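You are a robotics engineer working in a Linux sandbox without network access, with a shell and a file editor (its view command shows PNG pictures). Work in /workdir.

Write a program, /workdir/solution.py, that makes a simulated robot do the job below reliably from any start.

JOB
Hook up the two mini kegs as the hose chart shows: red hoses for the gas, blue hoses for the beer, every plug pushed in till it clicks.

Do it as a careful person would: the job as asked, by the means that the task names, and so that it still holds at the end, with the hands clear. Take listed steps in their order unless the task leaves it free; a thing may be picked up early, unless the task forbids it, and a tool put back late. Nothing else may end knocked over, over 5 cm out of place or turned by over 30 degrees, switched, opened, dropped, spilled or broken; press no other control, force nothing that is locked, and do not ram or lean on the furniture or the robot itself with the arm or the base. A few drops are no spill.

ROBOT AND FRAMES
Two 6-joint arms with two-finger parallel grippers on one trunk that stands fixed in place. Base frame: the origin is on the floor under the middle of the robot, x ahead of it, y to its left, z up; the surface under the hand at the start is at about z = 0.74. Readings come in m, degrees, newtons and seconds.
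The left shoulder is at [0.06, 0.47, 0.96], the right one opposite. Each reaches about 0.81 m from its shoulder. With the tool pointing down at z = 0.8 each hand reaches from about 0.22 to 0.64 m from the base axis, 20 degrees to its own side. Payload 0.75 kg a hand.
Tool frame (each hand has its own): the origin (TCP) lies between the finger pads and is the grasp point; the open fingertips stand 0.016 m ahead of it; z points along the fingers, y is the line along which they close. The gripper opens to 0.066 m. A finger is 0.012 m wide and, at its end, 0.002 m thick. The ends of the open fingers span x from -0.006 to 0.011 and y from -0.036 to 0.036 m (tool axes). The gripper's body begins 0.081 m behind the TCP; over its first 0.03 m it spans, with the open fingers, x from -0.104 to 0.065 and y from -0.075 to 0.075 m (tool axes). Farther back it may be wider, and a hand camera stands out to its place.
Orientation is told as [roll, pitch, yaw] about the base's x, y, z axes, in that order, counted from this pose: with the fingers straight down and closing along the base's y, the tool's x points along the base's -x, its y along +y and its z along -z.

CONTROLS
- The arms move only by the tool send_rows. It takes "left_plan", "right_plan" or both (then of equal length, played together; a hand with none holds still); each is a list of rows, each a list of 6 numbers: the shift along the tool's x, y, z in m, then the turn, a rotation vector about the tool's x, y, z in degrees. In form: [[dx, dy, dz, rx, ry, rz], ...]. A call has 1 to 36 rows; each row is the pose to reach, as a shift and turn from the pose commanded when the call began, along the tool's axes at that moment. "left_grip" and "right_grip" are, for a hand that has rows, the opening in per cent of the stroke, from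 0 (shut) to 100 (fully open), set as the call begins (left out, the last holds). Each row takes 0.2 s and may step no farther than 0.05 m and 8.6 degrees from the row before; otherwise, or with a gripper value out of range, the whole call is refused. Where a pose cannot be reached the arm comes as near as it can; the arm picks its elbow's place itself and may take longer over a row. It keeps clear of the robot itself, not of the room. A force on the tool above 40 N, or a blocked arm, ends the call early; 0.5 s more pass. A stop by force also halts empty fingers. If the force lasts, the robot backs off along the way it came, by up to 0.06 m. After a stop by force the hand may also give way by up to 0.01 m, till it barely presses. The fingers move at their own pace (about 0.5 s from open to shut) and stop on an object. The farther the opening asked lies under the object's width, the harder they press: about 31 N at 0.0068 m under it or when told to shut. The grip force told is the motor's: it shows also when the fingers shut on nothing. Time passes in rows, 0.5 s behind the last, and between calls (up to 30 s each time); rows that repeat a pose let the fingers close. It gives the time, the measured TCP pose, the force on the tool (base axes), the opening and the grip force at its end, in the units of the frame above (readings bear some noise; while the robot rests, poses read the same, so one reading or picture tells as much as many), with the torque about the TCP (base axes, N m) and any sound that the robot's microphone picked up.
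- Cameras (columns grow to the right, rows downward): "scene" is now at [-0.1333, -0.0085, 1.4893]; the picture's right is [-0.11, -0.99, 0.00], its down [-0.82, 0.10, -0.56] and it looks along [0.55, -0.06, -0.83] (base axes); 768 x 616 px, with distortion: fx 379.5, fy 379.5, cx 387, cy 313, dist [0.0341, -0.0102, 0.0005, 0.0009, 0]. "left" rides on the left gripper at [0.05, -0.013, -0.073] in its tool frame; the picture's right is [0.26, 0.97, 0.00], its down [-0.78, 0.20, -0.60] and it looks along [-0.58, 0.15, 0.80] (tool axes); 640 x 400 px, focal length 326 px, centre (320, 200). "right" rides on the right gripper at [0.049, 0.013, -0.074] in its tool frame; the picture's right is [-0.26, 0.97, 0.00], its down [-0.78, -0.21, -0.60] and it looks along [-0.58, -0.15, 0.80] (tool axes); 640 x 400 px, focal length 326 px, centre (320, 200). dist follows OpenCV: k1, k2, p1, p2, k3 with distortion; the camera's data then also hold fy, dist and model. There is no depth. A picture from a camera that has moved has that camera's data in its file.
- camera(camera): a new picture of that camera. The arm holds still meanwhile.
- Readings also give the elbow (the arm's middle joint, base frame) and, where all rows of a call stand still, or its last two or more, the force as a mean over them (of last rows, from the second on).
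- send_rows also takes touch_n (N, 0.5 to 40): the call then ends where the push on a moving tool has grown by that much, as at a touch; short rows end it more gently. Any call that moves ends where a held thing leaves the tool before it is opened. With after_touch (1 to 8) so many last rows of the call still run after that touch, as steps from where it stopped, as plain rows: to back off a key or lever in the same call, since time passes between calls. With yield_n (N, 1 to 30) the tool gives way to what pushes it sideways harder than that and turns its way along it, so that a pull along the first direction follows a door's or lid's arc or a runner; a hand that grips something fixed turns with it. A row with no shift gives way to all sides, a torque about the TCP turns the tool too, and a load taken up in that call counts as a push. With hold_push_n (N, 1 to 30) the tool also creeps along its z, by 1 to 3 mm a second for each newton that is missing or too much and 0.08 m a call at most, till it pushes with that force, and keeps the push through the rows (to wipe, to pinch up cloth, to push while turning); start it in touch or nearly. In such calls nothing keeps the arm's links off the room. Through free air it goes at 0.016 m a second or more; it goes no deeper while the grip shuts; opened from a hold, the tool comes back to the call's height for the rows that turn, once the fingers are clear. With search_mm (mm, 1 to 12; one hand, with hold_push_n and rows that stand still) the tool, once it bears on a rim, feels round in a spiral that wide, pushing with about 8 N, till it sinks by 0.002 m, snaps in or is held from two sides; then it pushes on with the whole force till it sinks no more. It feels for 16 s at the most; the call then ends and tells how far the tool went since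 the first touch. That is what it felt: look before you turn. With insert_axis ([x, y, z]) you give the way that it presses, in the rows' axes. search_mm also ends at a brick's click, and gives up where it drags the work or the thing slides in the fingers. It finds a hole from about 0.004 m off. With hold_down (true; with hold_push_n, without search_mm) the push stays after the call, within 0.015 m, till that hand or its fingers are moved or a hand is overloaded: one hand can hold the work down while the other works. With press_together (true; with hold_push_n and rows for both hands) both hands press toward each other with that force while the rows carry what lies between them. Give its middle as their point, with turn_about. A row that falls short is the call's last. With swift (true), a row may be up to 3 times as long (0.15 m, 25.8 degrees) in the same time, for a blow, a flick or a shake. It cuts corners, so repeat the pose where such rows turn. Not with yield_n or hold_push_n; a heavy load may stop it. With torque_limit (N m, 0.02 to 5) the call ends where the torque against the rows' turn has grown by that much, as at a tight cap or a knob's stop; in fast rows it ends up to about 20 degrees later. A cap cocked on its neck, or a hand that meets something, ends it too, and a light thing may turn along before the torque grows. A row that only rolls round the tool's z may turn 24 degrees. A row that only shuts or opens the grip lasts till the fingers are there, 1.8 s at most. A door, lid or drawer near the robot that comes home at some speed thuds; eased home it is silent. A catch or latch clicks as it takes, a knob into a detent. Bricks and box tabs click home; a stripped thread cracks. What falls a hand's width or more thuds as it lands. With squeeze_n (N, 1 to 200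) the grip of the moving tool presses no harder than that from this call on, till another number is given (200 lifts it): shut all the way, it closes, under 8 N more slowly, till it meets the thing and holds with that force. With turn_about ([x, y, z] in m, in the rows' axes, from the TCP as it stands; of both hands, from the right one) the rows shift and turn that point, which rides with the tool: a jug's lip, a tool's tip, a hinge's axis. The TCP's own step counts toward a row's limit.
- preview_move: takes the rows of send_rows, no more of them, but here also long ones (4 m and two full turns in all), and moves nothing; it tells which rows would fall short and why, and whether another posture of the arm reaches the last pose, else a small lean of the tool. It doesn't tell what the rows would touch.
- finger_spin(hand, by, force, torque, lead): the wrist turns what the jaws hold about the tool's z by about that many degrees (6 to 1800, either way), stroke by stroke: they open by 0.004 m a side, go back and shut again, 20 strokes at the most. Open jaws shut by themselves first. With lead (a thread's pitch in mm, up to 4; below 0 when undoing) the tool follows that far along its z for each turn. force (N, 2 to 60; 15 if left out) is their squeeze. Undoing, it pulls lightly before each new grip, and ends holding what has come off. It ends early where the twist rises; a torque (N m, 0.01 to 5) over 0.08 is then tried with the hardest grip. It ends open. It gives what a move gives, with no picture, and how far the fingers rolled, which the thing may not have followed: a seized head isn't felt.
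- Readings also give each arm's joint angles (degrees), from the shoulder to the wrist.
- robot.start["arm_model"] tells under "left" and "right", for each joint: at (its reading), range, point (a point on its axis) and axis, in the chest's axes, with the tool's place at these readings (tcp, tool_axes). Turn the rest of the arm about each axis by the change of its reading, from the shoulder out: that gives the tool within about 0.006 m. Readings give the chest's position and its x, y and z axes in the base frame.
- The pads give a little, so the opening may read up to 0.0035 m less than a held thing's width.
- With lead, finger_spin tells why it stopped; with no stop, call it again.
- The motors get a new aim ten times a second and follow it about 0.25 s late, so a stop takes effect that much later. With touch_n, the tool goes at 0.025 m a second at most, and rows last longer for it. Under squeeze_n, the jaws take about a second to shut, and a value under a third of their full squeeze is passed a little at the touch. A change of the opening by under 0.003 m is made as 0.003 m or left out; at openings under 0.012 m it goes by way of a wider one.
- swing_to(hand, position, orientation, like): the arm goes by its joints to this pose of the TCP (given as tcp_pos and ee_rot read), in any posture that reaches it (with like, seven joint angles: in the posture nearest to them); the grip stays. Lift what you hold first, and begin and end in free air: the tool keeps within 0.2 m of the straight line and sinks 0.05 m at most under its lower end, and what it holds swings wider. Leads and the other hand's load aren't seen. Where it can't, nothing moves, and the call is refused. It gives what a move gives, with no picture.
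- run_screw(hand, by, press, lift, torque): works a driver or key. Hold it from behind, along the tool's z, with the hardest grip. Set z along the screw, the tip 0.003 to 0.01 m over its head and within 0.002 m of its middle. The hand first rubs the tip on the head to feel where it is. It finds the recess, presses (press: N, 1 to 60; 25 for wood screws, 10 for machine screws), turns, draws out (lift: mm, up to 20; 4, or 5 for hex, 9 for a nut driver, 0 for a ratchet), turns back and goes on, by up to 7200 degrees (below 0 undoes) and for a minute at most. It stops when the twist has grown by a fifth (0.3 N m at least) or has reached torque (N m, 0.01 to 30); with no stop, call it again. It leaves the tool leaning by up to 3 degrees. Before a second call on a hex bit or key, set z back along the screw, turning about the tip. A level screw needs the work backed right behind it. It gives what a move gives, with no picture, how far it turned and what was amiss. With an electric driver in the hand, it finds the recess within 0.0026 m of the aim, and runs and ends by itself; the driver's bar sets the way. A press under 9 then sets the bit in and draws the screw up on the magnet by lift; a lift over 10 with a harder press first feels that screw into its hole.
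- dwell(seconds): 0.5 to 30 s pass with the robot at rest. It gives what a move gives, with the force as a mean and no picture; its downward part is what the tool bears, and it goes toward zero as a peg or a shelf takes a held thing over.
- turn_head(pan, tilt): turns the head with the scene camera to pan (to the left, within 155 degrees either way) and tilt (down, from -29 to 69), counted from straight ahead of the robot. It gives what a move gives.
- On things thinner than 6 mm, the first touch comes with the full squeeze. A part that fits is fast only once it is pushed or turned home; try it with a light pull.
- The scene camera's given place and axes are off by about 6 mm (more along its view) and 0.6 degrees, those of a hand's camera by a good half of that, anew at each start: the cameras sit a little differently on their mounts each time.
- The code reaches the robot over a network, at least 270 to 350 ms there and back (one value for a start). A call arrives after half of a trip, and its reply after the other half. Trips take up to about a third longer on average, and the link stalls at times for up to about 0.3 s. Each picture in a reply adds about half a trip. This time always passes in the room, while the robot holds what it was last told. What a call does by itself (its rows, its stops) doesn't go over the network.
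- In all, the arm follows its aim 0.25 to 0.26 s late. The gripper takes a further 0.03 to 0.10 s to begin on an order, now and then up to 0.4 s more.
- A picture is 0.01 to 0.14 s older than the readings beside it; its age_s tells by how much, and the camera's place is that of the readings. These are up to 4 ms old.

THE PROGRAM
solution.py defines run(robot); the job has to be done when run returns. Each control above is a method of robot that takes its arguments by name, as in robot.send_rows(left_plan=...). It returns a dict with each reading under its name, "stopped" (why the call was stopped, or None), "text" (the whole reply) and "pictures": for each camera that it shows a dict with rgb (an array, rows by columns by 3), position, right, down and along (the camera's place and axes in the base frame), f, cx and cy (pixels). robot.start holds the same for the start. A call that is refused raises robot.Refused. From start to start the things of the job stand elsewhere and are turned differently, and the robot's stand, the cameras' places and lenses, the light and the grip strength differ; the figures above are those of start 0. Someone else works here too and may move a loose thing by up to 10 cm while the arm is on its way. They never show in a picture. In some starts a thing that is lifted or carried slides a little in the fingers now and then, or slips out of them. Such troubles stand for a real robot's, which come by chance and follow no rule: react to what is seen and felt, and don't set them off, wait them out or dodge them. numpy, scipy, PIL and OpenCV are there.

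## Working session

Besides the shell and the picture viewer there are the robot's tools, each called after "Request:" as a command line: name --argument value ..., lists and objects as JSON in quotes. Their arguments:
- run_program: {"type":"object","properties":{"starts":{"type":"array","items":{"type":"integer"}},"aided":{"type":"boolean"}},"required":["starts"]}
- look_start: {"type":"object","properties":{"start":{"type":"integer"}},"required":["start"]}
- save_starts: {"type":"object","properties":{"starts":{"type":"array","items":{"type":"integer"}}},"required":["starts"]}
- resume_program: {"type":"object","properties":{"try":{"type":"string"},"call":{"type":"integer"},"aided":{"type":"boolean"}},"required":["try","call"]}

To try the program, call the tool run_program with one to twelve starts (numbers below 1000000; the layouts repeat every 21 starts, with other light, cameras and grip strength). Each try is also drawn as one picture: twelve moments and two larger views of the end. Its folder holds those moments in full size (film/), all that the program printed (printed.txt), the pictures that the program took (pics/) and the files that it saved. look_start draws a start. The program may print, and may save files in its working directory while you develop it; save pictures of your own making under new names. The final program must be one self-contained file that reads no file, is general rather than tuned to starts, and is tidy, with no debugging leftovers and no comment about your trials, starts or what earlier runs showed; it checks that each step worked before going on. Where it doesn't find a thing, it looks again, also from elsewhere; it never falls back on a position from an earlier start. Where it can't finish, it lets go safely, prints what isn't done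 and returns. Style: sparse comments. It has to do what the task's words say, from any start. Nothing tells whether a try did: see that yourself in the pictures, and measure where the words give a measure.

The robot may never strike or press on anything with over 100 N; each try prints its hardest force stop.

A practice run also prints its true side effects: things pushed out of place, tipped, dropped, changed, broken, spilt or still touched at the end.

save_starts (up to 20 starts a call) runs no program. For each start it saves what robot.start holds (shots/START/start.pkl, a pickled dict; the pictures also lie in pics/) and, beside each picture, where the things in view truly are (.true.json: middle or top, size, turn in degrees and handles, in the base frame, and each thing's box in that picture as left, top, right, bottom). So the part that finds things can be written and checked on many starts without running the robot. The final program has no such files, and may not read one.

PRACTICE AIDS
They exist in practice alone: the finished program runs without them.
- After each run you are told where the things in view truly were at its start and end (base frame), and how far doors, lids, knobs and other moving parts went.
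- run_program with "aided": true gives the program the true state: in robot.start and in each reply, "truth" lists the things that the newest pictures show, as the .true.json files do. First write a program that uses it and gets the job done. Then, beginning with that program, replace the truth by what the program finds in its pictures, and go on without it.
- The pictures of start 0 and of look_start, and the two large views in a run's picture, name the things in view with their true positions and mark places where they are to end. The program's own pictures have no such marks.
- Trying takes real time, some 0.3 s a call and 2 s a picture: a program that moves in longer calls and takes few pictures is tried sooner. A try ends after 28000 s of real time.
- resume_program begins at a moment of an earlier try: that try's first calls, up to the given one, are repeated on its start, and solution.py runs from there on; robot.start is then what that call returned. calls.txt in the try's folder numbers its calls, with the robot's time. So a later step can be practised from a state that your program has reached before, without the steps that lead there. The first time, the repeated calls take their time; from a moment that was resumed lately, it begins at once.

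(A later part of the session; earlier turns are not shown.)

```bash
cd /workdir/dev; cat p_arm.py p_room.py
```

```text
# ---------------------------------------------------------------- arms

JOINTS = [0, 1, 3, 4, 5, 6]
STIFFNESS = np.array([160.0, 220.0, 370.0, 35.0, 105.0, 12.0])


def between(a, b, step, degrees):
    """Even steps from one pose to another."""
    shift, turn = b[0] - a[0], rotvec(b[1] @ a[1].T)
    n = int(max(norm(shift) / step, np.degrees(norm(turn)) / degrees)) + 1
    return [(a[0] + shift * t, rot(turn * t) @ a[1]) for t in np.arange(1, n + 1) / n]


class Arm:
    """Kinematics and motion of one arm. It keeps track of the pose that was last commanded."""

    def __init__(self, job, side):
        self.job, self.side = job, side
        start = job.robot.start
        model = start['arm_model'][side]
        at = np.radians(model['at'])[JOINTS]
        self.range = np.radians(model['range'])[JOINTS]
        points = np.array(model['point'])[JOINTS] + start['chest position']
        axes = unit(model['axis'])[JOINTS]
        tcp = np.array(model['tcp']) + start['chest position']
        self.shoulder = points[1]
        upper, fore = points[2] - points[1], points[4] - points[2]
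        self.lengths = norm(upper), norm(fore), norm(tcp - points[4])
        out = unit((points[4] - points[1]) * [1, 1, 0])
        side_axis = np.cross(UP, out)
        self.signs = np.sign([axes[0] @ UP, axes[1] @ side_axis, axes[2] @ side_axis, axes[3] @ fore,
                              axes[4] @ side_axis, axes[5] @ (tcp - points[4])])
        self.zero = np.zeros(6)
        self.zero = at - self.joints_for(tcp, Rotation.from_matrix(np.transpose(model['tool_axes'])).as_matrix())
        self.aim, self.aim_known = self.pose, False
        self.left = 1 if side == 'left' else -1
        self.eye = (start['pictures'][side]['position'] - self.pose[0]) @ self.pose[1]

    def chain(self, q):
        """Joint places, joint axes and the tool's pose."""
        a = (q - self.zero) * self.signs
        X, Y = np.eye(3)[:2]
        base = rot(UP * a[0])
        upper = base @ rot(Y * a[1])
        fore = upper @ rot(Y * a[2])
        roll = fore @ rot(X * a[3])
        hand = roll @ rot(Y * a[4]) @ rot(X * a[5])
        elbow = self.shoulder + upper[:, 0] * self.lengths[0]
        wrist = elbow + fore[:, 0] * self.lengths[1]
        places = np.array([self.shoulder, self.shoulder, elbow, wrist, wrist, wrist])
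        axes = np.array([UP, base[:, 1], base[:, 1], fore[:, 0], roll[:, 1], hand[:, 0]]) * self.signs[:, None]
        return places, axes, wrist + hand[:, 0] * self.lengths[2], hand[:, ::-1] * [-1, 1, 1]

    def pose_for(self, q):
        return self.chain(q)[2:]

    def joints_for(self, p, R):
        """The elbow-up, wrist-down solution, or None out of reach."""
        l1, l2, l3 = self.lengths
        w = p - R[:, 2] * l3 - self.shoulder
        d = norm(w)
        if not 0.1 < d < l1 + l2:
            return None
        yaw = np.arctan2(w[1], w[0])
        lift = -np.arctan2(w[2], np.hypot(w[0], w[1])) - np.arccos((l1 * l1 + d * d - l2 * l2) / (2 * l1 * d))
        bend = np.pi - np.arccos((l1 * l1 + l2 * l2 - d * d) / (2 * l1 * l2))
        M = (rot(UP * yaw) @ rot([0, lift + bend, 0])).T @ (R * [-1, 1, 1])[:, ::-1]
        wrist = np.arctan2(M[1, 0], -M[2, 0]), np.arccos(np.clip(M[0, 0], -1, 1)), np.arctan2(M[0, 1], M[0, 2])
        return np.r_[yaw, lift, bend, wrist] * self.signs + self.zero

    def jacobian(self, q):
        places, axes, p, _ = self.chain(q)
        return np.cross(axes, p - places).T

    def reading(self, name):
        return self.job.state[f'{self.side}_{name}']

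    @property
    def pose(self):
        turn = Rotation.from_euler('xyz', self.reading('ee_rot'), degrees=True).as_matrix()
        return np.array(self.reading('tcp_pos'), float), turn @ TOOL_DOWN

    @property
    def q(self):
        q = self.joints_for(*self.pose)
        return np.radians(self.reading('joint angles'))[JOINTS] if q is None else q

    def slack(self, q):
        """Middle and half width of the band in which a joint's aim can move while friction holds the joint."""
        reach = norm((self.pose_for(q)[0] - self.shoulder)[:2])
        middle = np.array([0, -2.6 * reach, -0.35, 0, 0, 0]) * self.signs
        return np.radians(middle), np.radians([0.17, 0.25 + 1.5 * reach, 0.42, 0.22, 0.3, 0.22])

    def strain(self, p, R):
        """How awkward a pose is: 0 well within reach, infinite out of it."""
        q = self.joints_for(p, R)
        if q is None:
            return np.inf
        spare = np.degrees(np.r_[np.minimum(q - self.range[:, 0], self.range[:, 1] - q), (q - self.zero)[[2, 4]]])
        least, ample = np.array([[2, 1.5, 2, 2, 2, 2, 16, 9], [10, 5, 5, 10, 10, 12, 50, 30]])
        return np.inf if (spare < least).any() else 3 * np.sum(np.clip((ample - spare) / (ample - least), 0, 1) ** 2)

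    def swing(self, p, R):
        orientation = Rotation.from_matrix(R @ TOOL_DOWN).as_euler('xyz', degrees=True)
        reply = self.job.call('swing_to', hand=self.side, position=list(p), orientation=list(orientation))
        self.aim, self.aim_known = (np.array(p, float), R), not reply['stopped']

    def send(self, aims, grip=None):
        aims = [pose for a, b in zip([self.aim] + aims, aims) for pose in between(a, b, 0.048, 8.3)]
        for i in range(0, len(aims), 36):
            p0, R0 = self.aim
            order = {f'{self.side}_plan': [[*R0.T @ (p - p0), *np.degrees(rotvec(R0.T @ R))] for p, R in aims[i:i + 36]]}
            if grip is not None:
                order[f'{self.side}_grip'] = grip
            reply = self.job.call('send_rows', **order)
            self.aim = aims[i:i + 36][-1]
            stop = reply['stopped'] or next((reply[key] for key in reply if 'out of reach' in key), None)
            if stop:
                self.aim, self.aim_known = self.pose, False
                raise Trouble(f'the {self.side} arm was stopped: {stop}')

    def grip(self, opening):
        self.send([self.aim] * 3, opening)

    def solve(self, p, R):
        q = self.joints_for(p, R)
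        if q is None:
            raise Trouble(f"a place is out of the {self.side} arm's reach")
        return q

    def trace(self, poses, grip=None):
        """Moves through the poses, leading each joint's aim past the friction that holds the joint back."""
        q, aims = self.q, []
        lead = self.solve(*self.aim) - q
        for pose in poses:
            goal = self.solve(*pose)
            middle, half = self.slack(goal)
            share = np.clip(np.abs(goal - q) / np.radians(0.06), 0, 1)
            lead = lead + share * (middle + half * np.sign(goal - q) - lead)
            aims.append(self.pose_for(goal + lead))
            q = goal
        self.send(aims + aims[-1:] * 2, grip)

    def nudge(self, p, R, step=0.02, grip=None):
        self.trace(between(self.pose, (p, R), step, 4), grip)

    def sweep(self, p, R):
        """The poses on a straight line of the joints from here to there."""
        a, b = self.q, self.solve(p, R)
        n = int(max(norm(p - self.pose[0]) / 0.025, np.degrees(np.abs(b - a).max()) / 5)) + 1
        return [self.pose_for(a + (b - a) * t) for t in np.arange(1, n + 1) / n]

    def press(self, down, force, turns, sway=0):
        """Pushes along a direction while a small sideways force and a lean circle round, so that nothing wedges."""
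        q, (p, R) = self.q, self.pose
        middle, half = self.slack(q)
        sink = self.solve(p + 0.002 * down, R) - q
        friction = middle + 0.5 * half * np.clip(sink / np.radians(0.1), -1, 1)
        phi = np.arange(8 * turns + 1)[:, None] * np.pi / 4
        a, b = across(down)
        ways = np.clip(np.minimum(1.5 * phi / phi[-1], phi[::-1]), 0, 1) * (np.cos(phi) * a + np.sin(phi) * b)
        aims = []
        for way in ways:
            lean = rot(np.cross(way, down) * np.radians(sway))
            goal = self.solve(p + 0.022 * down - lean @ (0.02 * down), lean @ R)
            aims.append(self.pose_for(goal + friction + (force * down + 3.5 * way) @ self.jacobian(q) / STIFFNESS))
        self.send(aims)

    def relax(self):
        rest = self.pose_for(self.q + self.slack(self.q)[0])
        self.send(between(self.aim, rest, 0.01, 4) + [rest] * 2)


# ---------------------------------------------------------------- planning

# The hand as boxes in tool axes (x from, x to, y from, y to, z from, z to): fingers, rail, camera, mount, wrist.
HAND = 0.001 * np.array([(-9, 15, -19, 19, -12, 13), (-17, 23, -28, 28, -35, -12), (-28, 30, -45, 45, -81, -35),
                         (-23, 23, -75, 75, -105, -81), (23, 66, -27, 1, -100, -62), (-96, -23, -21, 21, -135, -90),
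                         (-105, -96, -21, 21, -125, -110), (-40, 40, -42, 42, -245, -105)]).reshape(-1, 3, 2)
HAND_CORNERS = np.array([corner for box in HAND[2:] for corner in itertools.product(*box)])
FINGER_ENDS = np.array([[x, y, 0.016] for x in (-0.002, 0.008) for y in (-0.017, 0.017)])
LUMP = np.array([-0.09, 0, -0.115])
GRASP_POINT = np.array([0.002, 0, 0.009])
PITCH = 43  # A held plug's angle from the tool's x towards its z.
AZIMUTHS = np.radians(np.arange(-104, 105, 4))


def beads(radius, *points):
    """Balls (x, y, z, radius) along a line of points."""
    rows = [np.linspace(a, b, int(norm(b - a) / radius) + 2) for a, b in zip(points, points[1:])]
    return np.pad(np.vstack(rows), ((0, 0), (0, 1)), constant_values=radius)


def hose_beads(a, b):
    """Balls along the likely course of a hose between two plugs."""
    t = np.linspace(0, 1, 30)[:, None]
    start, end = a.centre - 0.02 * a.axis, b.centre - 0.02 * b.axis
    curves = [(1 - t) ** 2 * (1 + 2 * t) * start + t ** 2 * (3 - 2 * t) * end
              - 3 * h * t * (1 - t) * ((1 - t) * a.axis + t * b.axis) for h in np.arange(0.04, 0.3, 0.02)]
    curve = min(curves, key=lambda c: abs(norm(np.diff(c, axis=0)).sum() - HOSE_LENGTH))
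    return np.pad(curve, ((0, 0), (0, 1)), constant_values=0.004)


def seated(socket):
    return Part(socket + 0.0145 * UP, -UP)


def equipment_beads(sockets, filled):
    outlet, inlet, _, last, *kegs, pale, stout = [sockets[name] for name in SOCKETS]
    rows = [beads(0.018, outlet + [0, -0.005, -0.018], outlet + [0, 0.05, -0.018], outlet + [-0.02, 0.05, -0.018]),
            beads(0.02, outlet + [0, 0.04, -0.03], outlet + [0, 0.04, -0.15])]
    rows += [beads(0.019, inlet + [0, 0.012, -z], last + [0, -0.012, -z]) for z in (0.018, 0.055)]
    for gas, beer in (kegs[:2], kegs[2:]):
        middle = (gas + beer) / 2
        rows += [beads(0.017, gas - 0.015 * UP, beer - 0.015 * UP), beads(0.066, middle - 0.078 * UP, middle - 0.18 * UP)]
    rows += [beads(0.02, pale + [x, 0.02, -z], stout + [x, -0.02, -z])
             for x, z in ((0, 0.019), (-0.022, 0.019), (-0.022, 0.06), (-0.022, 0.11))]
    for tap in (pale, stout):
        rows += [beads(0.019, tap + [-0.0725, 0, 0.02], tap + [-0.0725, 0, -0.03]),
                 beads(0.013, tap + [-0.045, 0, -0.045], tap + [-0.075, 0, -0.045], tap + [-0.09, 0, -0.08])]
    rows += [beads(0.01, sockets[name] + 0.008 * UP, sockets[name] + 0.03 * UP) for name in filled]
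    return np.vstack(rows)


class Room:
    """What one arm has to keep clear of: the equipment, the robot's own front, and if it can the hoses."""

    def __init__(self, arm, hard, hoses, shift):
        self.arm = arm
        own = [beads(0.03, np.array([0.143, -0.56, z]), np.array([0.143, 0.56, z])) for z in (0.79, 0.842)]
        self.hard, self.hoses = np.vstack([hard + [*shift, 0], *own]), [hose + [*shift, 0] for hose in hoses]
        self.boxes = HAND.copy()
        self.boxes[:, 1] = np.sort(HAND[:, 1] * arm.left)

    def gap(self, balls, p, R, first_box=0):
        local, boxes = ((balls[:, :3] - p) @ R)[:, None], self.boxes[first_box:]
        out = np.maximum(boxes[..., 0] - local, local - boxes[..., 1])
        return (norm(np.maximum(out, 0)) + np.minimum(out.max(-1), 0) - balls[:, 3:]).min()

    def cost(self, p, R, margin=0.03, first_box=0):
        cost = self.arm.strain(p, R)
        if np.isfinite(cost):
            cost += 12 * max(0, 1 - self.gap(self.hard, p, R, first_box) / margin) ** 2
            cost += sum(0.6 * np.clip(1 - self.gap(hose, p, R, 2) / 0.015, 0, 1.8) ** 2 for hose in self.hoses)
        return cost

    def grasp(self, plug, pitch=PITCH, near=None, leeway=0.3):
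        """The best grasp of a plug as (cost, p, R), if possible within the leeway (radians) of a given orientation."""
        centre, axis = plug[:2]
        rear = max(0, -axis[2])
        floor = centre[2] - max(0.009 + 0.01 * rear, 0.003 + TIP * rear)
        top = across(axis)[1] * -1
        best = np.inf, np.inf, None, None
        for roll, tilt in itertools.product(np.arange(-180, 180, 12), [*np.arange(pitch, 30, -4), min(pitch, 20), 8]):
            over = rot(axis * np.radians(roll)) @ top
            z = axis * np.sin(np.radians(tilt)) - over * np.cos(np.radians(tilt))
            y = np.cross(axis, over)
            R = np.column_stack([np.cross(y, z), y, z])
            p = centre - R @ GRASP_POINT
            lift = max(0, floor - 0.0005 - p[2] - (FINGER_ENDS @ R[2]).min())
            if lift > 0.004 * max(over[2], 0) or p[2] + (HAND_CORNERS @ R[2]).min() < floor + 0.002:
                continue
            p = p + over * lift / max(over[2], 0.1)
            cost = (lift / 0.002) ** 2 + min(((tilt - pitch) / 5) ** 2, 8) + 0.8 * (1 - over[2]) + 3 * R[2, 1] ** 2
            change = 0 if near is None else (norm(rotvec(R @ near.T)) / leeway) ** 2
            if cost + change < best[0]:
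                cost += self.cost(p, R) + 0.3 * self.cost(*backed(p, R, 0.1), 0.04)
                best = min(best, (cost + change, cost, p, R), key=first)
        return best[1:]

    def insertion(self, socket, held):
        """The cost of plugging in with the hand facing along each of the azimuths."""
        costs = 0.5 * (AZIMUTHS - bearing(socket - self.arm.shoulder)) ** 2
        for i, azimuth in enumerate(AZIMUTHS):
            R = upright(held, azimuth)
            costs[i] += self.cost(*holding(held, socket - 0.009 * UP, R), 0.022, 1)
            if np.isfinite(costs[i]):
                costs[i] += 0.3 * self.cost(*holding(held, socket + 0.01 * UP, R), 0.022, 1)
                costs[i] += 0.3 * min(self.cost(*lookout(socket, azimuth, self.arm, 1)), 8)
        return (costs + ndimage.maximum_filter1d(np.where(np.isfinite(costs), costs, 0), 5)) / 2

    def best_pitch(self, socket):
        """The pitch to hold a plug at for this socket, and the cost of each azimuth. A flatter hand reaches farther."""
        options = []
        for pitch in (PITCH, PITCH - 4, PITCH - 8):
            costs = self.insertion(socket, hold_at(pitch - 3)) + (PITCH - pitch) ** 2 / 30
            farther = socket + 0.01 * unit((socket - self.arm.shoulder) * [1, 1, 0])
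            costs += 6 * np.isinf(self.insertion(farther, hold_at(pitch + 1)))
            options.append((costs.min(), pitch, costs))
            if costs.min() < 3:
                break
        return min(options, key=first)[1:]

    def route(self, poses):
        """The poses, bent upward or towards the robot where they come too close to something."""
        bump = np.sqrt(np.abs(np.sin(np.pi * np.arange(1, len(poses) + 1) / len(poses))))
        options = []
        for back, up in itertools.product((0, 0.05, 0.1), (0, 0.05, 0.1, 0.16)):
            path = [(p + k * np.array([-back, 0, up]), R) for (p, R), k in zip(poses, bump)]
            options.append((np.mean([self.cost(*pose, 0.05) for pose in path]) + 2 * (back + up), path))
            if options[0][0] < 0.1:
                break
        return min(options, key=first)


def fouling(way):
    """The cost, for each azimuth, of the hand's body pushing aside a hose that arches this way."""
    return np.maximum(0, (np.degrees(np.sign(way[1]) * (bearing(way) - AZIMUTHS)) - 115) / 20) ** 2


def backed(p, R, distance):
    return p + R @ [0.2 * distance, 0, -distance], R


def facing(azimuth, dip):
    """The tool pointing that way and that far below level, with its camera underneath."""
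    z = level(azimuth) * np.cos(dip) - UP * np.sin(dip)
    y = level(azimuth + np.pi / 2)
    return np.column_stack([np.cross(y, z), y, z])


def upright(held, azimuth, up=UP):
    R = facing(azimuth, np.radians(held_pitch(held)))
    return turn_onto(R @ held.axis, -up) @ R


def held_pitch(held):
    return np.degrees(np.arctan2(held.axis[2], held.axis[0]))


def hold_at(pitch):
    return Part(GRASP_POINT, np.array([np.cos(np.radians(pitch)), 0, np.sin(np.radians(pitch))]))


def nose_down(way, socket):
    """The axis of a plug on the bench that is tipped forward by its hose, which arches down from the socket."""
    dip = 0.23 + 3 * (socket[2] - SPLITTER_TOP)
    return way * np.cos(dip) - UP * np.sin(dip)


def tip_of(plug):
    return plug.centre + TIP * plug.axis


def jutting(held):
    return (tip_of(held) - FINGER_ENDS[2] * [1, 0, 1]) @ held.axis


def bite(held):
    """How far the fingers' ends reach past the plug's axis."""
    return np.cross(FINGER_ENDS[0] - held.centre, held.axis)[1]


def holding(held, tip, R):
    return tip - R @ tip_of(held), R


def lookout(socket, azimuth, arm, view):
    """A pose whose camera sees the socket past the fingers and the held plug."""
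    slope, aside, distance = ((-0.27, -0.18, 0.22), (-0.24, 0.42, 0.22), (-0.24, 0.45, 0.28), (-0.27, -0.24, 0.28))[view]
    R = facing(azimuth, np.radians(43))
    return socket - R @ ([0.05, -0.013 * arm.left, -0.073] + distance * unit([slope, aside * arm.left, 1])), R


def peeking(arm, held, ring, azimuth, height, beyond, aside=0.0):
    """A pose with the plug upright and this high over the ring, whose camera sees the ring just past the tip."""
    mark = tip_of(held) + beyond * held.axis + [0, aside, 0]
    ray, R = mark - arm.eye, upright(held, azimuth, ring.axis)
    return ring.centre - R @ (mark + ray * (height - beyond) / (ray @ held.axis)), R


def carry_path(start, held, end):
    """Poses between two, such that the hose stays on its side of the hand instead of swinging over it."""
    def described(p, R):
        hose = -R @ held.axis
        azimuth = bearing((turn_onto(hose, UP) @ R)[:, 2])
        return np.r_[p + R @ tip_of(held), azimuth, wrapped(bearing(hose) - azimuth), np.radians(angle(hose, UP))]

    a, b = described(*start), described(*end)
    if b[5] < 0.35:
        limit = max(abs(a[4]), 2.0)
        b[4] = np.clip(a[4] + a[3] - b[3], -limit, limit)
    n = int(max(norm(b[:3] - a[:3]) / 0.02, np.abs(b[3:] - a[3:]).max() / 0.07)) + 1
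    steps = [(x[:3], rot(level(x[3] + x[4] + np.pi / 2) * x[5]) @ upright(held, x[3])) for x in np.linspace(a, b, n + 1)[1:]]
    rest = rotvec(end[1] @ steps[-1][1].T)
    return [holding(held, tip, rot(rest * (i + 1) / n) @ R) for i, (tip, R) in enumerate(steps)]
```

```bash
cd /workdir/dev; cat p_base.py p_view.py p_scene.py
```

```text
"""Hooks up two mini kegs: three red gas hoses and two blue beer hoses, as on the hose chart."""
import itertools
from collections import namedtuple

import cv2
import numpy as np
from scipy import ndimage
from scipy.spatial.transform import Rotation

UP = np.array([0.0, 0.0, 1.0])
TOOL_DOWN = np.diag([-1.0, 1.0, -1.0])
BENCH, SPLITTER_TOP, KEG_TOP = 0.74, 0.822, 0.923
KEG_SPAN = 0.028
SOCKETS = ('regulator OUT', 'splitter IN', 'splitter PALE', 'splitter STOUT', 'pale keg GAS', 'pale keg BEER',
           'stout keg GAS', 'stout keg BEER', 'tap PALE', 'tap STOUT')
HOSES = (('blue', 'tap PALE', 'pale keg BEER'), ('blue', 'tap STOUT', 'stout keg BEER'),
         ('red', 'splitter PALE', 'pale keg GAS'), ('red', 'splitter STOUT', 'stout keg GAS'),
         ('red', 'regulator OUT', 'splitter IN'))
HOSE_LENGTH = 0.43

# A plug (its axis points to the tip) or a socket's ring (its axis points up), and how well it fits the picture.
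Part = namedtuple('Part', 'centre axis score', defaults=[1.0])


class Trouble(Exception):
    """A step did not work."""


def first(option):
    return option[0]


def norm(v):
    return np.linalg.norm(v, axis=-1)


def unit(v):
    v = np.asarray(v, float)
    return v / np.maximum(norm(v), 1e-12)[..., None]


def rot(vector):
    return cv2.Rodrigues(np.asarray(vector, float))[0]


def rotvec(R):
    return Rotation.from_matrix(R).as_rotvec()


def angle(a, b):
    return np.degrees(np.arccos(np.clip(np.sum(unit(a) * unit(b), -1), -1, 1)))


def turn_onto(a, b):
    return rot(unit(np.cross(a, b)) * np.radians(angle(a, b)))


def level(azimuth):
    return np.array([np.cos(azimuth), np.sin(azimuth), 0.0])


def bearing(v):
    return np.arctan2(v[1], v[0])


def wrapped(radians):
    return (radians + np.pi) % (2 * np.pi) - np.pi


def across(d):
    a = unit(np.cross(d, UP if abs(d[2]) < 0.9 else [1.0, 0, 0]))
    return a, np.cross(d, a)


# ---------------------------------------------------------------- pictures

class View:
    """A picture with its camera, and maps of how red and how blue each pixel is."""

    def __init__(self, pic, mount=(0, 0, 0)):
        self.rgb = np.asarray(pic['rgb'], np.float32)
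        self.R = Rotation.from_matrix(np.column_stack([pic['right'], pic['down'], pic['along']])).as_matrix()
        self.pos = pic['position'] + self.R @ mount
        self.f = float(pic['f'])
        self.K = np.array([[self.f, 0, pic['cx']], [0, pic.get('fy', self.f), pic['cy']], [0, 0, 1.0]])
        self.K[:2, 2] -= 0.5
        self.dist = np.array(pic.get('dist', np.zeros(5)), float)
        self.smooth = cv2.GaussianBlur(self.rgb, (0, 0), 0.7)
        self.colour = {colour: tint(self.smooth, colour) for colour in ('red', 'blue')}

    def project(self, points):
        c = (np.asarray(points, float) - self.pos) @ self.R
        z = np.maximum(c[..., 2], 1e-3)
        x, y = c[..., 0] / z, c[..., 1] / z
        if self.dist.any():
            k1, k2, p1, p2, k3 = self.dist[:5]
            r2 = np.minimum(x * x + y * y, 3.0)
            g = 1 + r2 * (k1 + r2 * (k2 + r2 * k3))
            x, y = (x * g + 2 * p1 * x * y + p2 * (r2 + 2 * x * x), y * g + 2 * p2 * x * y + p1 * (r2 + 2 * y * y))
        return np.stack([self.K[0, 0] * x + self.K[0, 2], self.K[1, 1] * y + self.K[1, 2]], -1)

    def rays(self, uv):
        uv = np.asarray(uv, float)
        n = cv2.undistortPoints(uv.reshape(-1, 1, 2), self.K, self.dist).reshape(uv.shape)
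        return unit(np.concatenate([n, np.ones(n.shape[:-1] + (1,))], -1) @ self.R.T)

    def at_height(self, uv, z):
        d = self.rays(uv)
        return self.pos + d * ((z - self.pos[2]) / d[..., 2])[..., None]

    def depth(self, points):
        return (np.asarray(points) - self.pos) @ self.R[:, 2]

    def shows(self, uv, margin=0):
        h, w = self.rgb.shape[:2]
        return ((uv >= margin) & (uv <= np.array([w, h]) - 1 - margin)).all(-1)


def tint(rgb, colour):
    """How surely pixels have the hoses' red or blue, from 0 to 1."""
    r, g, b = rgb[..., 0], rgb[..., 1], rgb[..., 2]
    if colour == 'red':
        strength = (r - g - 1.2 * np.abs(g - b)) / (r + g + 20)
    else:
        strength = np.minimum(b - r, 2.2 * (b - g)) / (b + r + 20)
    return np.clip((strength - 0.08) / 0.24, 0, 1)


def sample(image, uv):
    flat = np.asarray(uv, np.float32).reshape(-1, 2)
    parts = [cv2.remap(image, flat[None, i:i + 30000], None, cv2.INTER_LINEAR, borderMode=cv2.BORDER_REPLICATE)[0]
             for i in range(0, len(flat), 30000)]
    return np.concatenate(parts).reshape(uv.shape[:-1] + image.shape[2:])


def edge_profiles(view, colour, uv, normal, coloured, reach):
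    """How clear an edge is (0 to 1) at each half pixel along each normal, and where exactly it lies."""
    t = np.arange(-reach - 2.5, reach + 2.51, 0.5)
    line = uv[:, None] + t[None, :, None] * normal[:, None]
    tangent = (normal[:, ::-1] * [1, -1])[:, None]
    rgb = sum(sample(view.smooth, line + k * tangent) for k in (-1, 0, 1)) / 3
    i = np.arange(5, len(t) - 5)
    slope = norm(rgb[:, 2:] - rgb[:, :-2])
    before, here, after = slope[:, i - 2], slope[:, i - 1], slope[:, i]
    peak = (here >= before) & (here > after)
    place = t[i] + 0.25 * (after - before) / np.where(peak, 2 * here - before - after + 1e-6, np.inf)
    clear = 1 - np.exp(-(here / (3 + 0.04 * norm(rgb[:, i]))) ** 2)
    s = tint(rgb, colour)
    drop = (s[:, i - 5] + s[:, i - 3] - s[:, i + 3] - s[:, i + 5]) / 2
    clear = clear * np.where(coloured[:, None], np.clip(2 * drop, 0, 1), 1)
    return place, clear * peak * view.shows(line[:, i], 1)


def fit_outline(view, colour, outline, centre, axis, sd_axis, reach, prior=None):
    """Moves a model with a centre and an axis till its outline lies on the picture's edges."""
    prior = axis if prior is None else prior
    stiff = np.r_[np.full(3, 1 / 0.01), np.full(2, 1 / np.radians(sd_axis)), 1 / 0.1] ** 2
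    swell = score = 0.0
    for reach in (reach, reach, max(2, reach // 2), 2, 2):
        if view.depth(centre) < 0.04:
            return Part(centre, axis, 0.0)
        points, tangents, outward, coloured = outline(view, centre, axis)
        uv = view.project(points)
        normal = unit(view.project(points + 1e-5 * tangents) - uv)[:, ::-1] * [1, -1]
        normal *= np.sign(np.sum(normal * (view.project(points + 1e-5 * outward) - uv), 1))[:, None]
        place, clear = edge_profiles(view, colour, uv, normal, coloured, reach)
        a, b = across(axis)
        arm = points - centre
        moves = [np.broadcast_to(e, arm.shape) for e in np.eye(3)] + [np.cross(a, arm), np.cross(b, arm)]
        J = [np.sum((view.project(points + 1e-5 * m) - uv) * normal, 1) / 1e-5 for m in moves]
        J = np.column_stack(J + [coloured])
        back = np.cross(axis, prior)
        pull = stiff * np.r_[0, 0, 0, back @ a, back @ b, -swell]
        place = place - swell * coloured[:, None]
        x = np.zeros(6)
        for share in (1, 0.7, 0.5, 0.35, 0.25, 0.2):
            width = share * reach
            miss = place - (J @ x)[:, None]
            near = clear * np.exp(-0.5 * (miss / width) ** 2)
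            near *= np.where(coloured, 1, min(1, 0.8 / width))[:, None] / (near.sum(1, keepdims=True) + 0.2) / width
            x = np.linalg.solve(J.T @ (J * near.sum(1)[:, None]) + np.diag(stiff), J.T @ (near * place).sum(1) + pull)
        centre, axis, swell = centre + x[:3], rot(x[3] * a + x[4] * b) @ axis, swell + x[5]
        match = (clear * np.exp(-0.5 * (miss / 0.7) ** 2)).max(1)
        score = match.mean() * min(1, 2 * match[coloured].mean())
    return Part(centre, axis, float(score))


# A plug's profile: (place along the axis from the middle of its coloured body towards the tip, radius).
PROFILE = 0.001 * np.array([(28, 0), (28, 2.6), (27, 3.75), (14.5, 3.75), (14.5, 7.9), (13, 9), (7, 9), (3.5, 8.4),
                            (0, 8.4), (-3.5, 9), (-11.85, 9), (-14.8, 5.9), (-20.8, 5), (-20.8, 0)])
BODY = (np.arange(13) >= 3) & (np.arange(13) <= 10)
RIMS = np.array([1, 2, 3, 4, 5, 10, 11, 12])
SIDES = {2: 9, 5: 6, 7: 2, 9: 7, 10: 3, 11: 4}
TIP = PROFILE[0, 0]
RING_RADII = 0.011, 0.0055


def plug_outline(view, centre, axis, held=False):
    """Visible points on a plug's outline and colour borders, with tangents and outward directions."""
    eye = view.pos - centre
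    e1 = unit(eye - (eye @ axis) * axis)
    frame = np.array([axis, e1, np.cross(axis, e1)])
    eye = frame @ eye
    run = unit(np.diff(PROFILE, axis=0))
    normals = run[:, ::-1] * [1, -1]

    def spun(flat, phi):
        return np.stack([flat[..., 0] + 0 * phi, flat[..., 1] * np.cos(phi), flat[..., 1] * np.sin(phi)], -1)

    rim = np.concatenate([np.full(int(PROFILE[k, 1] * 4400), k) for k in RIMS])
    phi = np.concatenate([(np.arange(n) + 0.5) * 2 * np.pi / n for n in np.bincount(rim)[RIMS]])
    points = spun(PROFILE[rim], phi)
    front, rear = [np.sum(spun(normals[k], phi) * (eye - points), 1) > 0 for k in (rim - 1, rim)]
    border = BODY[rim - 1] != BODY[rim]
    keep = np.where(border, front & rear, front != rear) | (front & rear & (rim == 4))
    forward = np.where(border, BODY[rim], rear)
    coloured = (BODY[rim] | border) & ~((rim <= 5) & (eye[0] > PROFILE[4, 0]))
    parts = [[v[keep] for v in (points, spun(np.array([0, 1.0]), phi + np.pi / 2),
                                spun(np.where(forward[:, None], -run[rim], run[rim - 1]), phi), coloured)]]
    face = np.repeat(list(SIDES), list(SIDES.values()))
    share = np.concatenate([(np.arange(n) + 0.5) / n for n in SIDES.values()])[:, None]
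    flat = PROFILE[face] * (1 - share) + PROFILE[face + 1] * share
    cos = (np.sum(normals[face] * flat, 1) - normals[face, 0] * eye[0]) / (normals[face, 1] * max(eye[1], 1e-4))
    keep = (np.abs(cos) < 0.98) & ~(held & BODY[face] & (flat[:, 0] > -0.005))
    for sign in (1, -1):
        phi = sign * np.arccos(np.clip(cos, -1, 1))
        parts.append([v[keep] for v in (spun(flat, phi), spun(run[face], phi), spun(normals[face], phi), BODY[face])])
    points, tangents, outward, coloured = [np.concatenate(v) for v in zip(*parts)]
    sight = points[:, None] + unit(eye - points)[:, None] * np.arange(0.001, 0.04, 0.0015)[:, None]
    inside = np.interp(-sight[..., 0], -PROFILE[:, 0], PROFILE[:, 1]) - 0.0003 > norm(sight[..., 1:])
    seen = ~inside.any(1)
    return centre + points[seen] @ frame, tangents[seen] @ frame, outward[seen] @ frame, coloured[seen]


def held_outline(view, centre, axis):
    return plug_outline(view, centre, axis, held=True)


def fit_held(view, colour, centre, axis, hinge):
    """The plug between the fingers, which may have pivoted about their closing line."""
    ray = unit(centre - view.pos)
    starts = [(centre + ray * far, rot(hinge * turn) @ axis) for turn in (0, -0.15, 0.15) for far in (0, -0.003, 0.003)]
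    fits = [fit_outline(view, colour, held_outline, *start, 15, 5, axis) for start in starts]
    if max(fit.score for fit in fits) < 0.7:
        for turn, slide, far in itertools.product((0, -0.3, 0.3, -0.6, 0.6), (0, -0.005, 0.005, -0.01, 0.01), (-0.003, 0.003)):
            turned = rot(hinge * turn) @ axis
            fits.append(fit_outline(view, colour, held_outline, centre + slide * turned + ray * far, turned, 15, 7))
    return max(fits, key=lambda fit: fit.score)


def ring_outline(view, centre, axis):
    a, b = across(axis)
    phi = np.r_[np.arange(64) / 64, np.arange(24) / 24][:, None] * 2 * np.pi
    out = np.cos(phi) * a + np.sin(phi) * b
    radius, sign = np.repeat([RING_RADII, (1, -1)], (64, 24), 1)[..., None]
    return centre + radius * out, np.cross(axis, out), sign * out, np.ones(len(out), bool)


def grid_points(view, centre, radius, step, depths):
    """Places round a guess: across the line of sight on a grid, along it at shares of the distance."""
    ray = centre - view.pos
    a, b = across(unit(ray))
    t = np.arange(-radius, radius + 1e-9, step)
    u, v = [w.ravel() for w in np.meshgrid(t, t)]
    near = np.hypot(u, v) <= radius
    plane = ray + u[near, None] * a + v[near, None] * b
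    return view.pos + np.concatenate([plane * share for share in depths])


def best_apart(view, places, scores, count, least, apart):
    """Indices of the best-scoring places that lie apart in the picture."""
    uv, scores, found = view.project(places), scores.copy(), []
    while len(found) < count and scores.max() > least:
        found.append(scores.argmax())
        scores[norm(uv - uv[found[-1]]) < apart * view.f / view.depth(places[found[-1]])] = -9
    return found


def template_score(view, colour, places, parts):
    """Weighted sum over parts (weight, offsets) of the colour found at each place plus the offsets."""
    uv = view.project(places)
    middle = places.mean(0)
    scale = (view.depth(middle) / view.depth(places))[:, None, None]
    total = 0
    for weight, offsets in parts:
        shift = view.project(middle + offsets) - view.project(middle)
        total = total + weight * sample(view.colour[colour], uv[:, None] + scale * shift).mean(1)
    return total * view.shows(uv)


def find_rings(view, colour, guess, axis, radius):
    """Socket rings near a guess, as (centre, axis, score)."""
    a, b = across(axis)
    phi = np.arange(16)[:, None] * np.pi / 8
    circle = np.cos(phi) * a + np.sin(phi) * b
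    parts = [(1, 0.0083 * circle), (-0.8, 0.0135 * circle), (-0.5, 0.0025 * circle[::4])]
    spread = min(0.3, radius / norm(guess - view.pos))
    places = grid_points(view, guess, radius, 0.001 + radius / 100, 1 + spread * np.linspace(-1, 1, 5))
    scores = template_score(view, colour, places, parts)
    return [fit_outline(view, colour, ring_outline, places[i], axis, 4, 4)
            for i in best_apart(view, places, scores, 7, 0.2, 0.008)]


def plug_template(ray, axis):
    side = unit(np.cross(axis, ray))
    along = np.cross(ray, side)
    sin, cos = axis @ along, abs(axis @ ray)
    half = 0.0135 * sin + 0.0075 * cos

    def at(s, t):
        return np.array([a * along + b * side for a in s for b in t])

    return [(1, at(np.linspace(-0.7, 0.7, 4) * half, (-0.0062, 0.0062))),
            (-0.7, at(np.linspace(-0.7, 0.7, 3) * half, (-0.0115, 0.0115))),
            (-0.3, at((half + 0.004,), (-0.006, 0, 0.006))),
            (-0.3, at((-0.0175 * sin - 0.005 * cos,), (-0.003, 0.003))),
            (0.2, at((-0.026 * sin - 0.005 * cos, -0.032 * sin - 0.005 * cos), (0,)))]


def find_plugs(view, colour, guess, axis, radius, sd_axis):
    """Plugs near a guess, as (centre, axis, score). The axis points to the tip."""
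    ray = unit(guess - view.pos)
    spread = min(0.3, radius / norm(guess - view.pos))
    places = grid_points(view, guess, radius, 0.002, 1 + spread * np.linspace(-1, 1, 5))
    places = places[sample(cv2.blur(view.colour[colour], (9, 9)), view.project(places)) > 0.3]
    if not len(places):
        return []
    turns = np.radians(np.arange(-min(2 * sd_axis, 165), min(2 * sd_axis, 180) + 1, 15))
    axes = [rot(ray * t) @ axis for t in turns - turns[np.abs(turns).argmin()]]
    scores = np.array([template_score(view, colour, places, plug_template(ray, a)) for a in axes])
    tips = (0, -0.4, 0.4, -0.8, 0.8)[:1 + 2 * (sd_axis > 12) + 2 * (sd_axis > 24)]
    reach = max(3, int(0.0028 * view.f / view.depth(guess)))

    def best_fit(starts):
        return max((fit_outline(view, colour, plug_outline, *start, sd_axis, reach) for start in starts),
                   key=lambda fit: fit.score)

    found = []
    for i in best_apart(view, places, scores.max(0), 3, 0.25, 0.012):
        a = axes[scores[:, i].argmax()]
        side = unit(np.cross(a, ray))
        fit = best_fit((places[i], rot(side * t) @ a) for t in tips)
        if fit.score < 0.7 and not found:
            # A hose that lies against a plug makes it look wider and nearer.
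            place = view.pos + unit(places[i] - view.pos) * norm(guess - view.pos)
            fit = best_fit([fit[:2]] + [(place + s * side + t * a, rot(ray * turn) @ a) for turn in (-0.2, 0, 0.2)
                                        for s in (-0.006, -0.003, 0, 0.003, 0.006) for t in (-0.004, 0, 0.004)])
        found.append(fit)
    return found


# A finger's outline near its end, in tool axes from the middle of its inner face: outer edge, end, inner edge.
FINGER_EDGES = 0.001 * np.array([[(12, 12.5, -6), (7.9, 1.9, 16)], [(7.9, 0, 16), (-2, 0, 16)], [(-2, 0, 16), (-9.8, 2.1, -6)]])


def fit_mount(view, p, R, width):
    """How far a hand's camera sits from its given place (in its own axes), told by the fingers, and the score."""
    share = np.arange(0.05, 1, 0.1)[:, None]
    points = np.vstack([a + share * (b - a) for a, b in FINGER_EDGES]) + [0, width / 2, 0]
    tangents = np.repeat(FINGER_EDGES[:, 1] - FINGER_EDGES[:, 0], len(share), 0)
    points, tangents = p + np.vstack([points, points * [1, -1, 1]]) @ R.T, np.vstack([tangents, tangents * [-1, 1, -1]]) @ R.T
    outward = unit(view.project(points + 0.01 * tangents) - view.project(points))[:, ::-1] * [-1, 1]
    light, best = np.log(view.smooth.max(-1) + 10), np.zeros(3)
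    for step, n, reach in ((0.0012, 11, 3), (0.0004, 4, 1.5), (0.00013, 4, 0.8)):
        shifts = best + np.mgrid[-n:n + 1, -n:n + 1, -n:n + 1].reshape(3, -1).T * step * [1, 1, 2]
        uv = view.project(points - (shifts @ view.R.T)[:, None])
        scores = np.tanh(2 * (sample(light, uv + reach * outward) - sample(light, uv - reach * outward))).mean(1)
        best = shifts[scores.argmax()]
    return best, scores.max()


# ---------------------------------------------------------------- the bench, from the head

def circle(radius, count):
    phi = np.arange(count) * 2 * np.pi / count
    return radius * np.column_stack([np.cos(phi), np.sin(phi), 0 * phi])


def level_grid(xs, ys, z, step):
    x, y = np.meshgrid(np.arange(*xs, step), np.arange(*ys, step), indexing='ij')
    return np.stack([x, y, np.full(x.shape, z)], -1)


def patch_score(view, colour, places, parts):
    return sum(weight * sample(view.colour[colour], view.project(places[..., None, :] + offsets)).mean(-1)
               for weight, offsets in parts)


def ring_score(view, colour, places):
    round_about = np.vstack([circle(0.018, 8)[[0, 1, 2, 6, 7]], circle(0.026, 4)[:1]])
    return patch_score(view, colour, places, [(1, circle(0.0068, 8)), (-1, round_about)])


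def find_kegs(view, inlet, tap):
    """The (gas, beer) sockets and scores of the two kegs between the splitter and the taps, the pale ale first."""
    grid = level_grid((inlet[0] - 0.16, inlet[0] + 0.1), (tap[1] + 0.04, inlet[1] - 0.13), KEG_TOP, 0.003)
    label = [(1, np.array([[0, y, z] for y in (-0.012, 0, 0.012) for z in (-0.006, -0.016)]))]
    maps = {}
    for colour in ('red', 'blue'):
        maps[colour] = ring_score(view, colour, grid), patch_score(view, colour, grid, label)
    yaws = np.radians(np.arange(-60, 61, 5))
    scores = np.zeros((len(yaws),) + grid.shape[:2])
    for score, yaw in zip(scores, yaws):
        for colour, side in (('red', 1), ('blue', -1)):
            for image, place in zip(maps[colour], ([0, side * KEG_SPAN, 0], [-0.016, side * 0.024, 0])):
                shift = -(rot(UP * yaw) @ place)[:2] / 0.003
                score += np.sqrt(np.clip(ndimage.shift(image, shift, order=1), 0, 1) + 0.02) / 4
    scores -= 0.06 * yaws[:, None, None] ** 2
    kegs = []
    for _ in range(2):
        k, i, j = np.unravel_index(scores.argmax(), scores.shape)
        half = rot(UP * yaws[k]) @ [0, KEG_SPAN, 0]
        kegs.append((grid[i, j] + half, grid[i, j] - half, scores[k, i, j]))
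        scores[:, np.abs(grid[..., 1] - grid[i, j, 1]) < 0.1] = -1

    def yellow(keg):
        wall = (keg[0] + keg[1]) / 2 + circle(0.06, 48)[16:33, None] - np.arange(0.09, 0.15, 0.01)[:, None] * UP
        r, g, b = sample(view.smooth, view.project(wall.reshape(-1, 3))).T
        return np.mean((r > g) & (g > 1.8 * b + 10))

    return sorted(kegs, key=yellow, reverse=True)


def find_sockets(view):
    """The ten sockets by name, and the weakest score among the four pieces of equipment and the splitter."""
    def best_row(colour, grid, offsets):
        scores = np.mean([ring_score(view, colour, grid + offset) for offset in offsets], 0)
        return grid.reshape(-1, 3)[scores.argmax()], scores.max()

    def near(place, radius):
        return level_grid(*[(v - radius, v + radius) for v in place[:2]], place[2], 0.002)

    row = np.array([[0, 0, 0], [0, -0.052, 0], [0, -0.104, 0]])
    regulator, taps = np.array([0, 0.074, 0.077]), np.array([[0.027, -0.56, 0.07], [0.027, -0.64, 0.07]])
    grid = level_grid((0.38, 0.72), (-0.05, 0.6), SPLITTER_TOP, 0.003)
    scores = sum(ndimage.maximum_filter(ring_score(view, colour, grid + offset), size)
                 for colour, offsets, size in (('red', row, 1), ('red', [regulator], 5), ('blue', taps, 7))
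                 for offset in offsets)
    inlet, a = best_row('red', near(grid.reshape(-1, 3)[scores.argmax()], 0.01), row)
    outlet, b = best_row('red', near(inlet + regulator, 0.012), row[:1])
    tap, c = best_row('blue', near(inlet + taps[0], 0.025), taps - taps[0])
    pale, stout = find_kegs(view, inlet, tap)
    places = [outlet, *(inlet + row), *pale[:2], *stout[:2], *(tap + taps - taps[0])]
    return dict(zip(SOCKETS, places)), (a, b, c, pale[2], stout[2])


def find_bench_plugs(view, colour, back):
    """Plugs on the bench in front of x = back, best first."""
    grid = level_grid((0.12, back), (-0.75, 0.75), BENCH + 0.01, 0.002)
    thick = cv2.GaussianBlur(sample(view.colour[colour], view.project(grid)), (0, 0), 2.6)
    thick -= cv2.medianBlur((255 * thick).astype(np.uint8), 31) / 255
    white = np.clip((view.smooth.min(-1) / (cv2.blur(view.smooth.max(-1), (9, 9)) + 5) - 0.7) / 0.3, 0, 1)
    found = []
    for peak in grid[(thick == ndimage.maximum_filter(thick, 7)) & (thick > 0.45)]:
        places = peak + level_grid((-0.004, 0.005), (-0.006, 0.007), 0, 0.002).reshape(-1, 3)
        ray = unit(peak - view.pos)
        fits = []
        for heading, dip in itertools.product(circle(1, 36), (0, 0.6)):
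            axis = heading * np.cos(dip) - UP * np.sin(dip)
            collar = sample(white, view.project(places - 0.0185 * axis))
            scores = template_score(view, colour, places, plug_template(ray, axis)) + 0.3 * collar - 0.1 * dip
            fits.append(Part(places[scores.argmax()], axis, float(scores.max())))
        found.append(max(fits, key=lambda fit: fit.score))
    found.sort(key=lambda fit: -fit.score)
    ends = np.array([[centre, centre - 0.0185 * axis] for centre, axis, _ in found])
    return [fit for i, fit in enumerate(found) if fit.score > 0.55 and (norm(ends[:i] - ends[i]) > [0.014, 0.009]).all()]


def gaps_from(view, colour, start, goals):
    """For each goal, how far the smoothest way to it from the start has to leave the hoses of this colour."""
    off = 1 - np.clip(2.5 * view.colour[colour], 0, 1)
    v, u = np.nonzero(ndimage.minimum_filter(off, 17) < 0.5)
    pixels, origin = np.column_stack([u, v]), view.project(start)
    pixels = pixels[norm(pixels - origin) < 260]
    index = np.full(np.add(off.shape, 16), len(pixels))
    index[pixels[:, 1], pixels[:, 0]] = np.arange(len(pixels))
    steps = np.round(8 * circle(1, 48)[:, None, :2]).astype(int)
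    behind = index[pixels[:, 1] - steps[..., 1], pixels[:, 0] - steps[..., 0]]
    toll = 0.1 + 2 * sum(sample(off, pixels - share * steps) for share in (0, 0.25, 0.5, 0.75))
    # The arch over the socket may look kinked; over the bench a sharp turn leads onto another hose.
    kink = np.where(view.at_height(pixels, BENCH)[:, 0] > start[0] - 0.02, 2, 50).astype(np.float32)
    cost = np.tile(np.where(norm(pixels - origin) < 6, 0, np.inf).astype(np.float32), (48, 1))
    for _ in range(45):
        turned = np.minimum(cost, cost.min(0) + kink)
        for turn in (-3, -2, -1, 1, 2, 3):
            turned = np.minimum(turned, np.roll(cost, turn, 0) + 1.5 * turn ** 2)
        turned = np.pad(turned, ((0, 0), (0, 1)), constant_values=np.inf)
        cost = np.minimum(cost, np.take_along_axis(turned, behind, 1) + toll)
    gaps = [np.min(cost.min(0) + 2 * np.maximum(0, norm(pixels - goal) - 3)) for goal in view.project(goals)]
    return np.array(gaps) * view.depth(start) / view.f
```

```bash
cd /workdir/dev; sed -n 278,392p p_job.py
```

```text
                raise Trouble('a plug is not where it was')
            return seen

        self.tried.append((plug.centre, arm))
        others = [other for other in plugs if other.score > 0.85 and norm(other.centre - plug.centre) > 0.012]
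        pose, self.arm = grasp(), arm
        self.travel(arm, backed(*pose, 0.1), self.anchored(anchor, plug), grip=100)
        seen = sighted((0.04, 15 if anchor is None else 25), (0.04, 90))
        offset = (seen.centre - plug.centre) * [1, 1, 0]
        plug, self.shift = seen, 0.7 * np.clip(offset, -0.02, 0.02)
        others = [other._replace(centre=other.centre + offset) for other in others]
        pose = grasp()
        if norm(rotvec(pose[1] @ arm.pose[1].T)) > 0.4:
            self.travel(arm, backed(*pose, 0.1), self.anchored(anchor, plug))
            plug = sighted((0.025, 20))
            pose = grasp(pose[1])
        for distance, opening in ((0.05, 70), (0.022, 52), (0.008, 42)):
            arm.nudge(*backed(*pose, distance), distance / 2 + 0.004, opening)
            plug = sighted((0.013, 12), (0.035, 20))
            pose = grasp(pose[1], 0.3 if distance > 0.03 else 0.06)
        lead = np.zeros(3)
        for look in range(8):
            # The back of the hand may bear on an arching hose and shove its plug ahead.
            arm.nudge(pose[0] + lead, pose[1], 0.008)
            seen = self.sight_plug(arm, plug, ((0.012, 10), (0.04, 20)), others) or plug
            forward = unit(seen.axis * [1, 1, 0])
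            slid, plug = (seen.centre - plug.centre) @ forward, seen
            lead = forward * min(slid, 0.015) * (slid > 0.006)
            pose = grasp(pose[1], 0.04)
            if norm(pose[0] - arm.pose[0]) < 0.0028 + 0.0003 * look:
                break
        p, R = arm.pose
        arm.grip(0)
        self.log('  shut', arm.reading('grip_width') * 1000, (p - pose[0]) @ R * 1000)  #D
        if not 0.0135 < arm.reading('grip_width') < 0.0195:
            raise Trouble('the fingers did not close on the plug alone')
        self.held = Part(GRASP_POINT, plug.axis @ R, 0.0)
        self.rests.append((12, plug._replace(centre=plug.centre - self.shift)))
        way = np.zeros(3) if anchor is None else unit((self.sockets[anchor] - p) * [1, 1, 0])
        arm.nudge(p + 0.06 * UP + 0.01 * way, R, 0.012)
        self.check_hold(arm)
        self.need_good_hold()

    def stand_up(self, arm, anchor):
        """Raises the plug and tips it towards upright, so that the hand cannot scoop up the hose when it turns."""
        p, R = arm.pose
        room, hose = self.room(arm), -R @ self.held.axis
        way = (p - self.sockets[anchor]) * [1, 1, 0]
        options = []
        for short, radius, height in itertools.product((15, 25, 35, 45), (0.27, 0.24, 0.3), (0.2, 0.15)):
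            turn = rot(unit(np.cross(hose, UP)) * np.radians(max(0, angle(hose, UP) - short)))
            tip = self.sockets[anchor] * [1, 1, 0] + min(radius, norm(way)) * unit(way) + (BENCH + height) * UP
            pose = holding(self.held, tip, turn @ R)
            options.append((room.cost(*pose, 0.05) + short / 10 - 10 * height + 10 * abs(radius - 0.27), pose))
        cost, pose = min(options, key=first)
        self.log('stand up', cost, angle(-pose[1] @ self.held.axis, UP))  #D
        if cost < 12:
            self.travel(arm, pose)
            self.spy()  #D

    def plant(self, arm, spot):
        """Lifts the hose till its far plug dangles, and sets that plug down beyond the spot, to be dragged there."""
        way = unit(spot.axis * [1, 1, 0])
        options = []
        for beyond, swing in itertools.product((0.045, 0.02, -0.01, -0.05, -0.1), (-0.6, -0.3, 0, 0.3, 0.6)):
            lean, place = rot(UP * swing) @ way, (spot.centre + beyond * way) * [1, 1, 0]
            for azimuth, foul in zip(AZIMUTHS[::3], fouling(lean)[::3]):
                R = rot(np.cross(UP, lean) * np.pi / 4) @ upright(self.held, azimuth)
                pose = holding(self.held, place - 0.13 * lean + (BENCH + 0.385) * UP, R)
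                cost = arm.strain(*pose) + 2 * foul + 0.5 * azimuth ** 2 + 2 * lean[0] ** 2 + swing ** 2 - 30 * beyond
                options.append((cost + 100 * max(0, 0.305 - place[0]), pose, place))
        cost, (p, R), place = min(options, key=first)
        self.log('plant', cost, spot.centre, place)  #D
        if np.isfinite(cost):
            self.travel(arm, (p, R))
            arm.send([arm.aim] * 5)
            self.spy()  #D
            steps = [p - 0.09 * UP - back * way for back in (0.08, 0.04, 0)]
            arm.nudge(next((step for step in steps if np.isfinite(arm.strain(step, R))), p), R)
            self.spy()  #D

    def put_down(self, arm):
        arm.relax()
        arm.nudge(arm.pose[0] + 0.03 * UP, arm.pose[1], 0.006)
        room, options = self.room(arm), []
        for wait, plug in self.rests:
            for axis in (plug.axis, unit(plug.axis * [1, 1, 0])):
                cost, _, R = room.grasp(Part(plug.centre, axis), min(held_pitch(self.held), PITCH))
                options.append((wait + cost, R, Part(plug.centre, axis)))
        cost, R, plug = min(options, key=first)
        self.log('put down', cost, plug.centre)  #D
        if not np.isfinite(cost):
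            raise Trouble('there is no room to put the plug down')
        R = turn_onto(R @ self.held.axis, plug.axis) @ R
        p = plug.centre - R @ self.held.centre
        self.travel(arm, (p + 0.07 * UP, R))
        arm.nudge(p + 0.008 * UP, R, 0.01)
        self.expected = plug
        self.back_away(arm, 60)

    def drag(self, view, anchor, spots):
        """Pinches the hose of a plug that cannot be seen or taken, and swings it round to a better place."""
        socket, options = self.sockets[anchor], []
        middle = socket * [1, 1, 0] + (BENCH + 0.03) * UP
        radii, ways = np.arange(0.34, 0.15, -0.03), circle(1, 360)[95:266]
        places = middle + radii[:, None, None] * ways
        gaps = gaps_from(view, self.colour, socket + 0.02 * UP, places.reshape(-1, 3)).reshape(len(radii), -1)
        gaps += places[..., 0] < 0.26
        for radius, row, arm, flip in ((*a, *b) for a in zip(radii, gaps) for b in itertools.product(self.arms, (0, 1))):
            def pinch(azimuth, radius, height):
                tip = middle + radius * level(azimuth) + (height - 0.03) * UP
                return tip, facing(azimuth + flip * np.pi, np.pi / 2)

            room, start = self.room(arm), bearing(ways[row.argmin()])
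            cost = (row.min() - gaps.min()) / 0.02 - 25 * radius + room.cost(*pinch(start, radius, 0.024))
```

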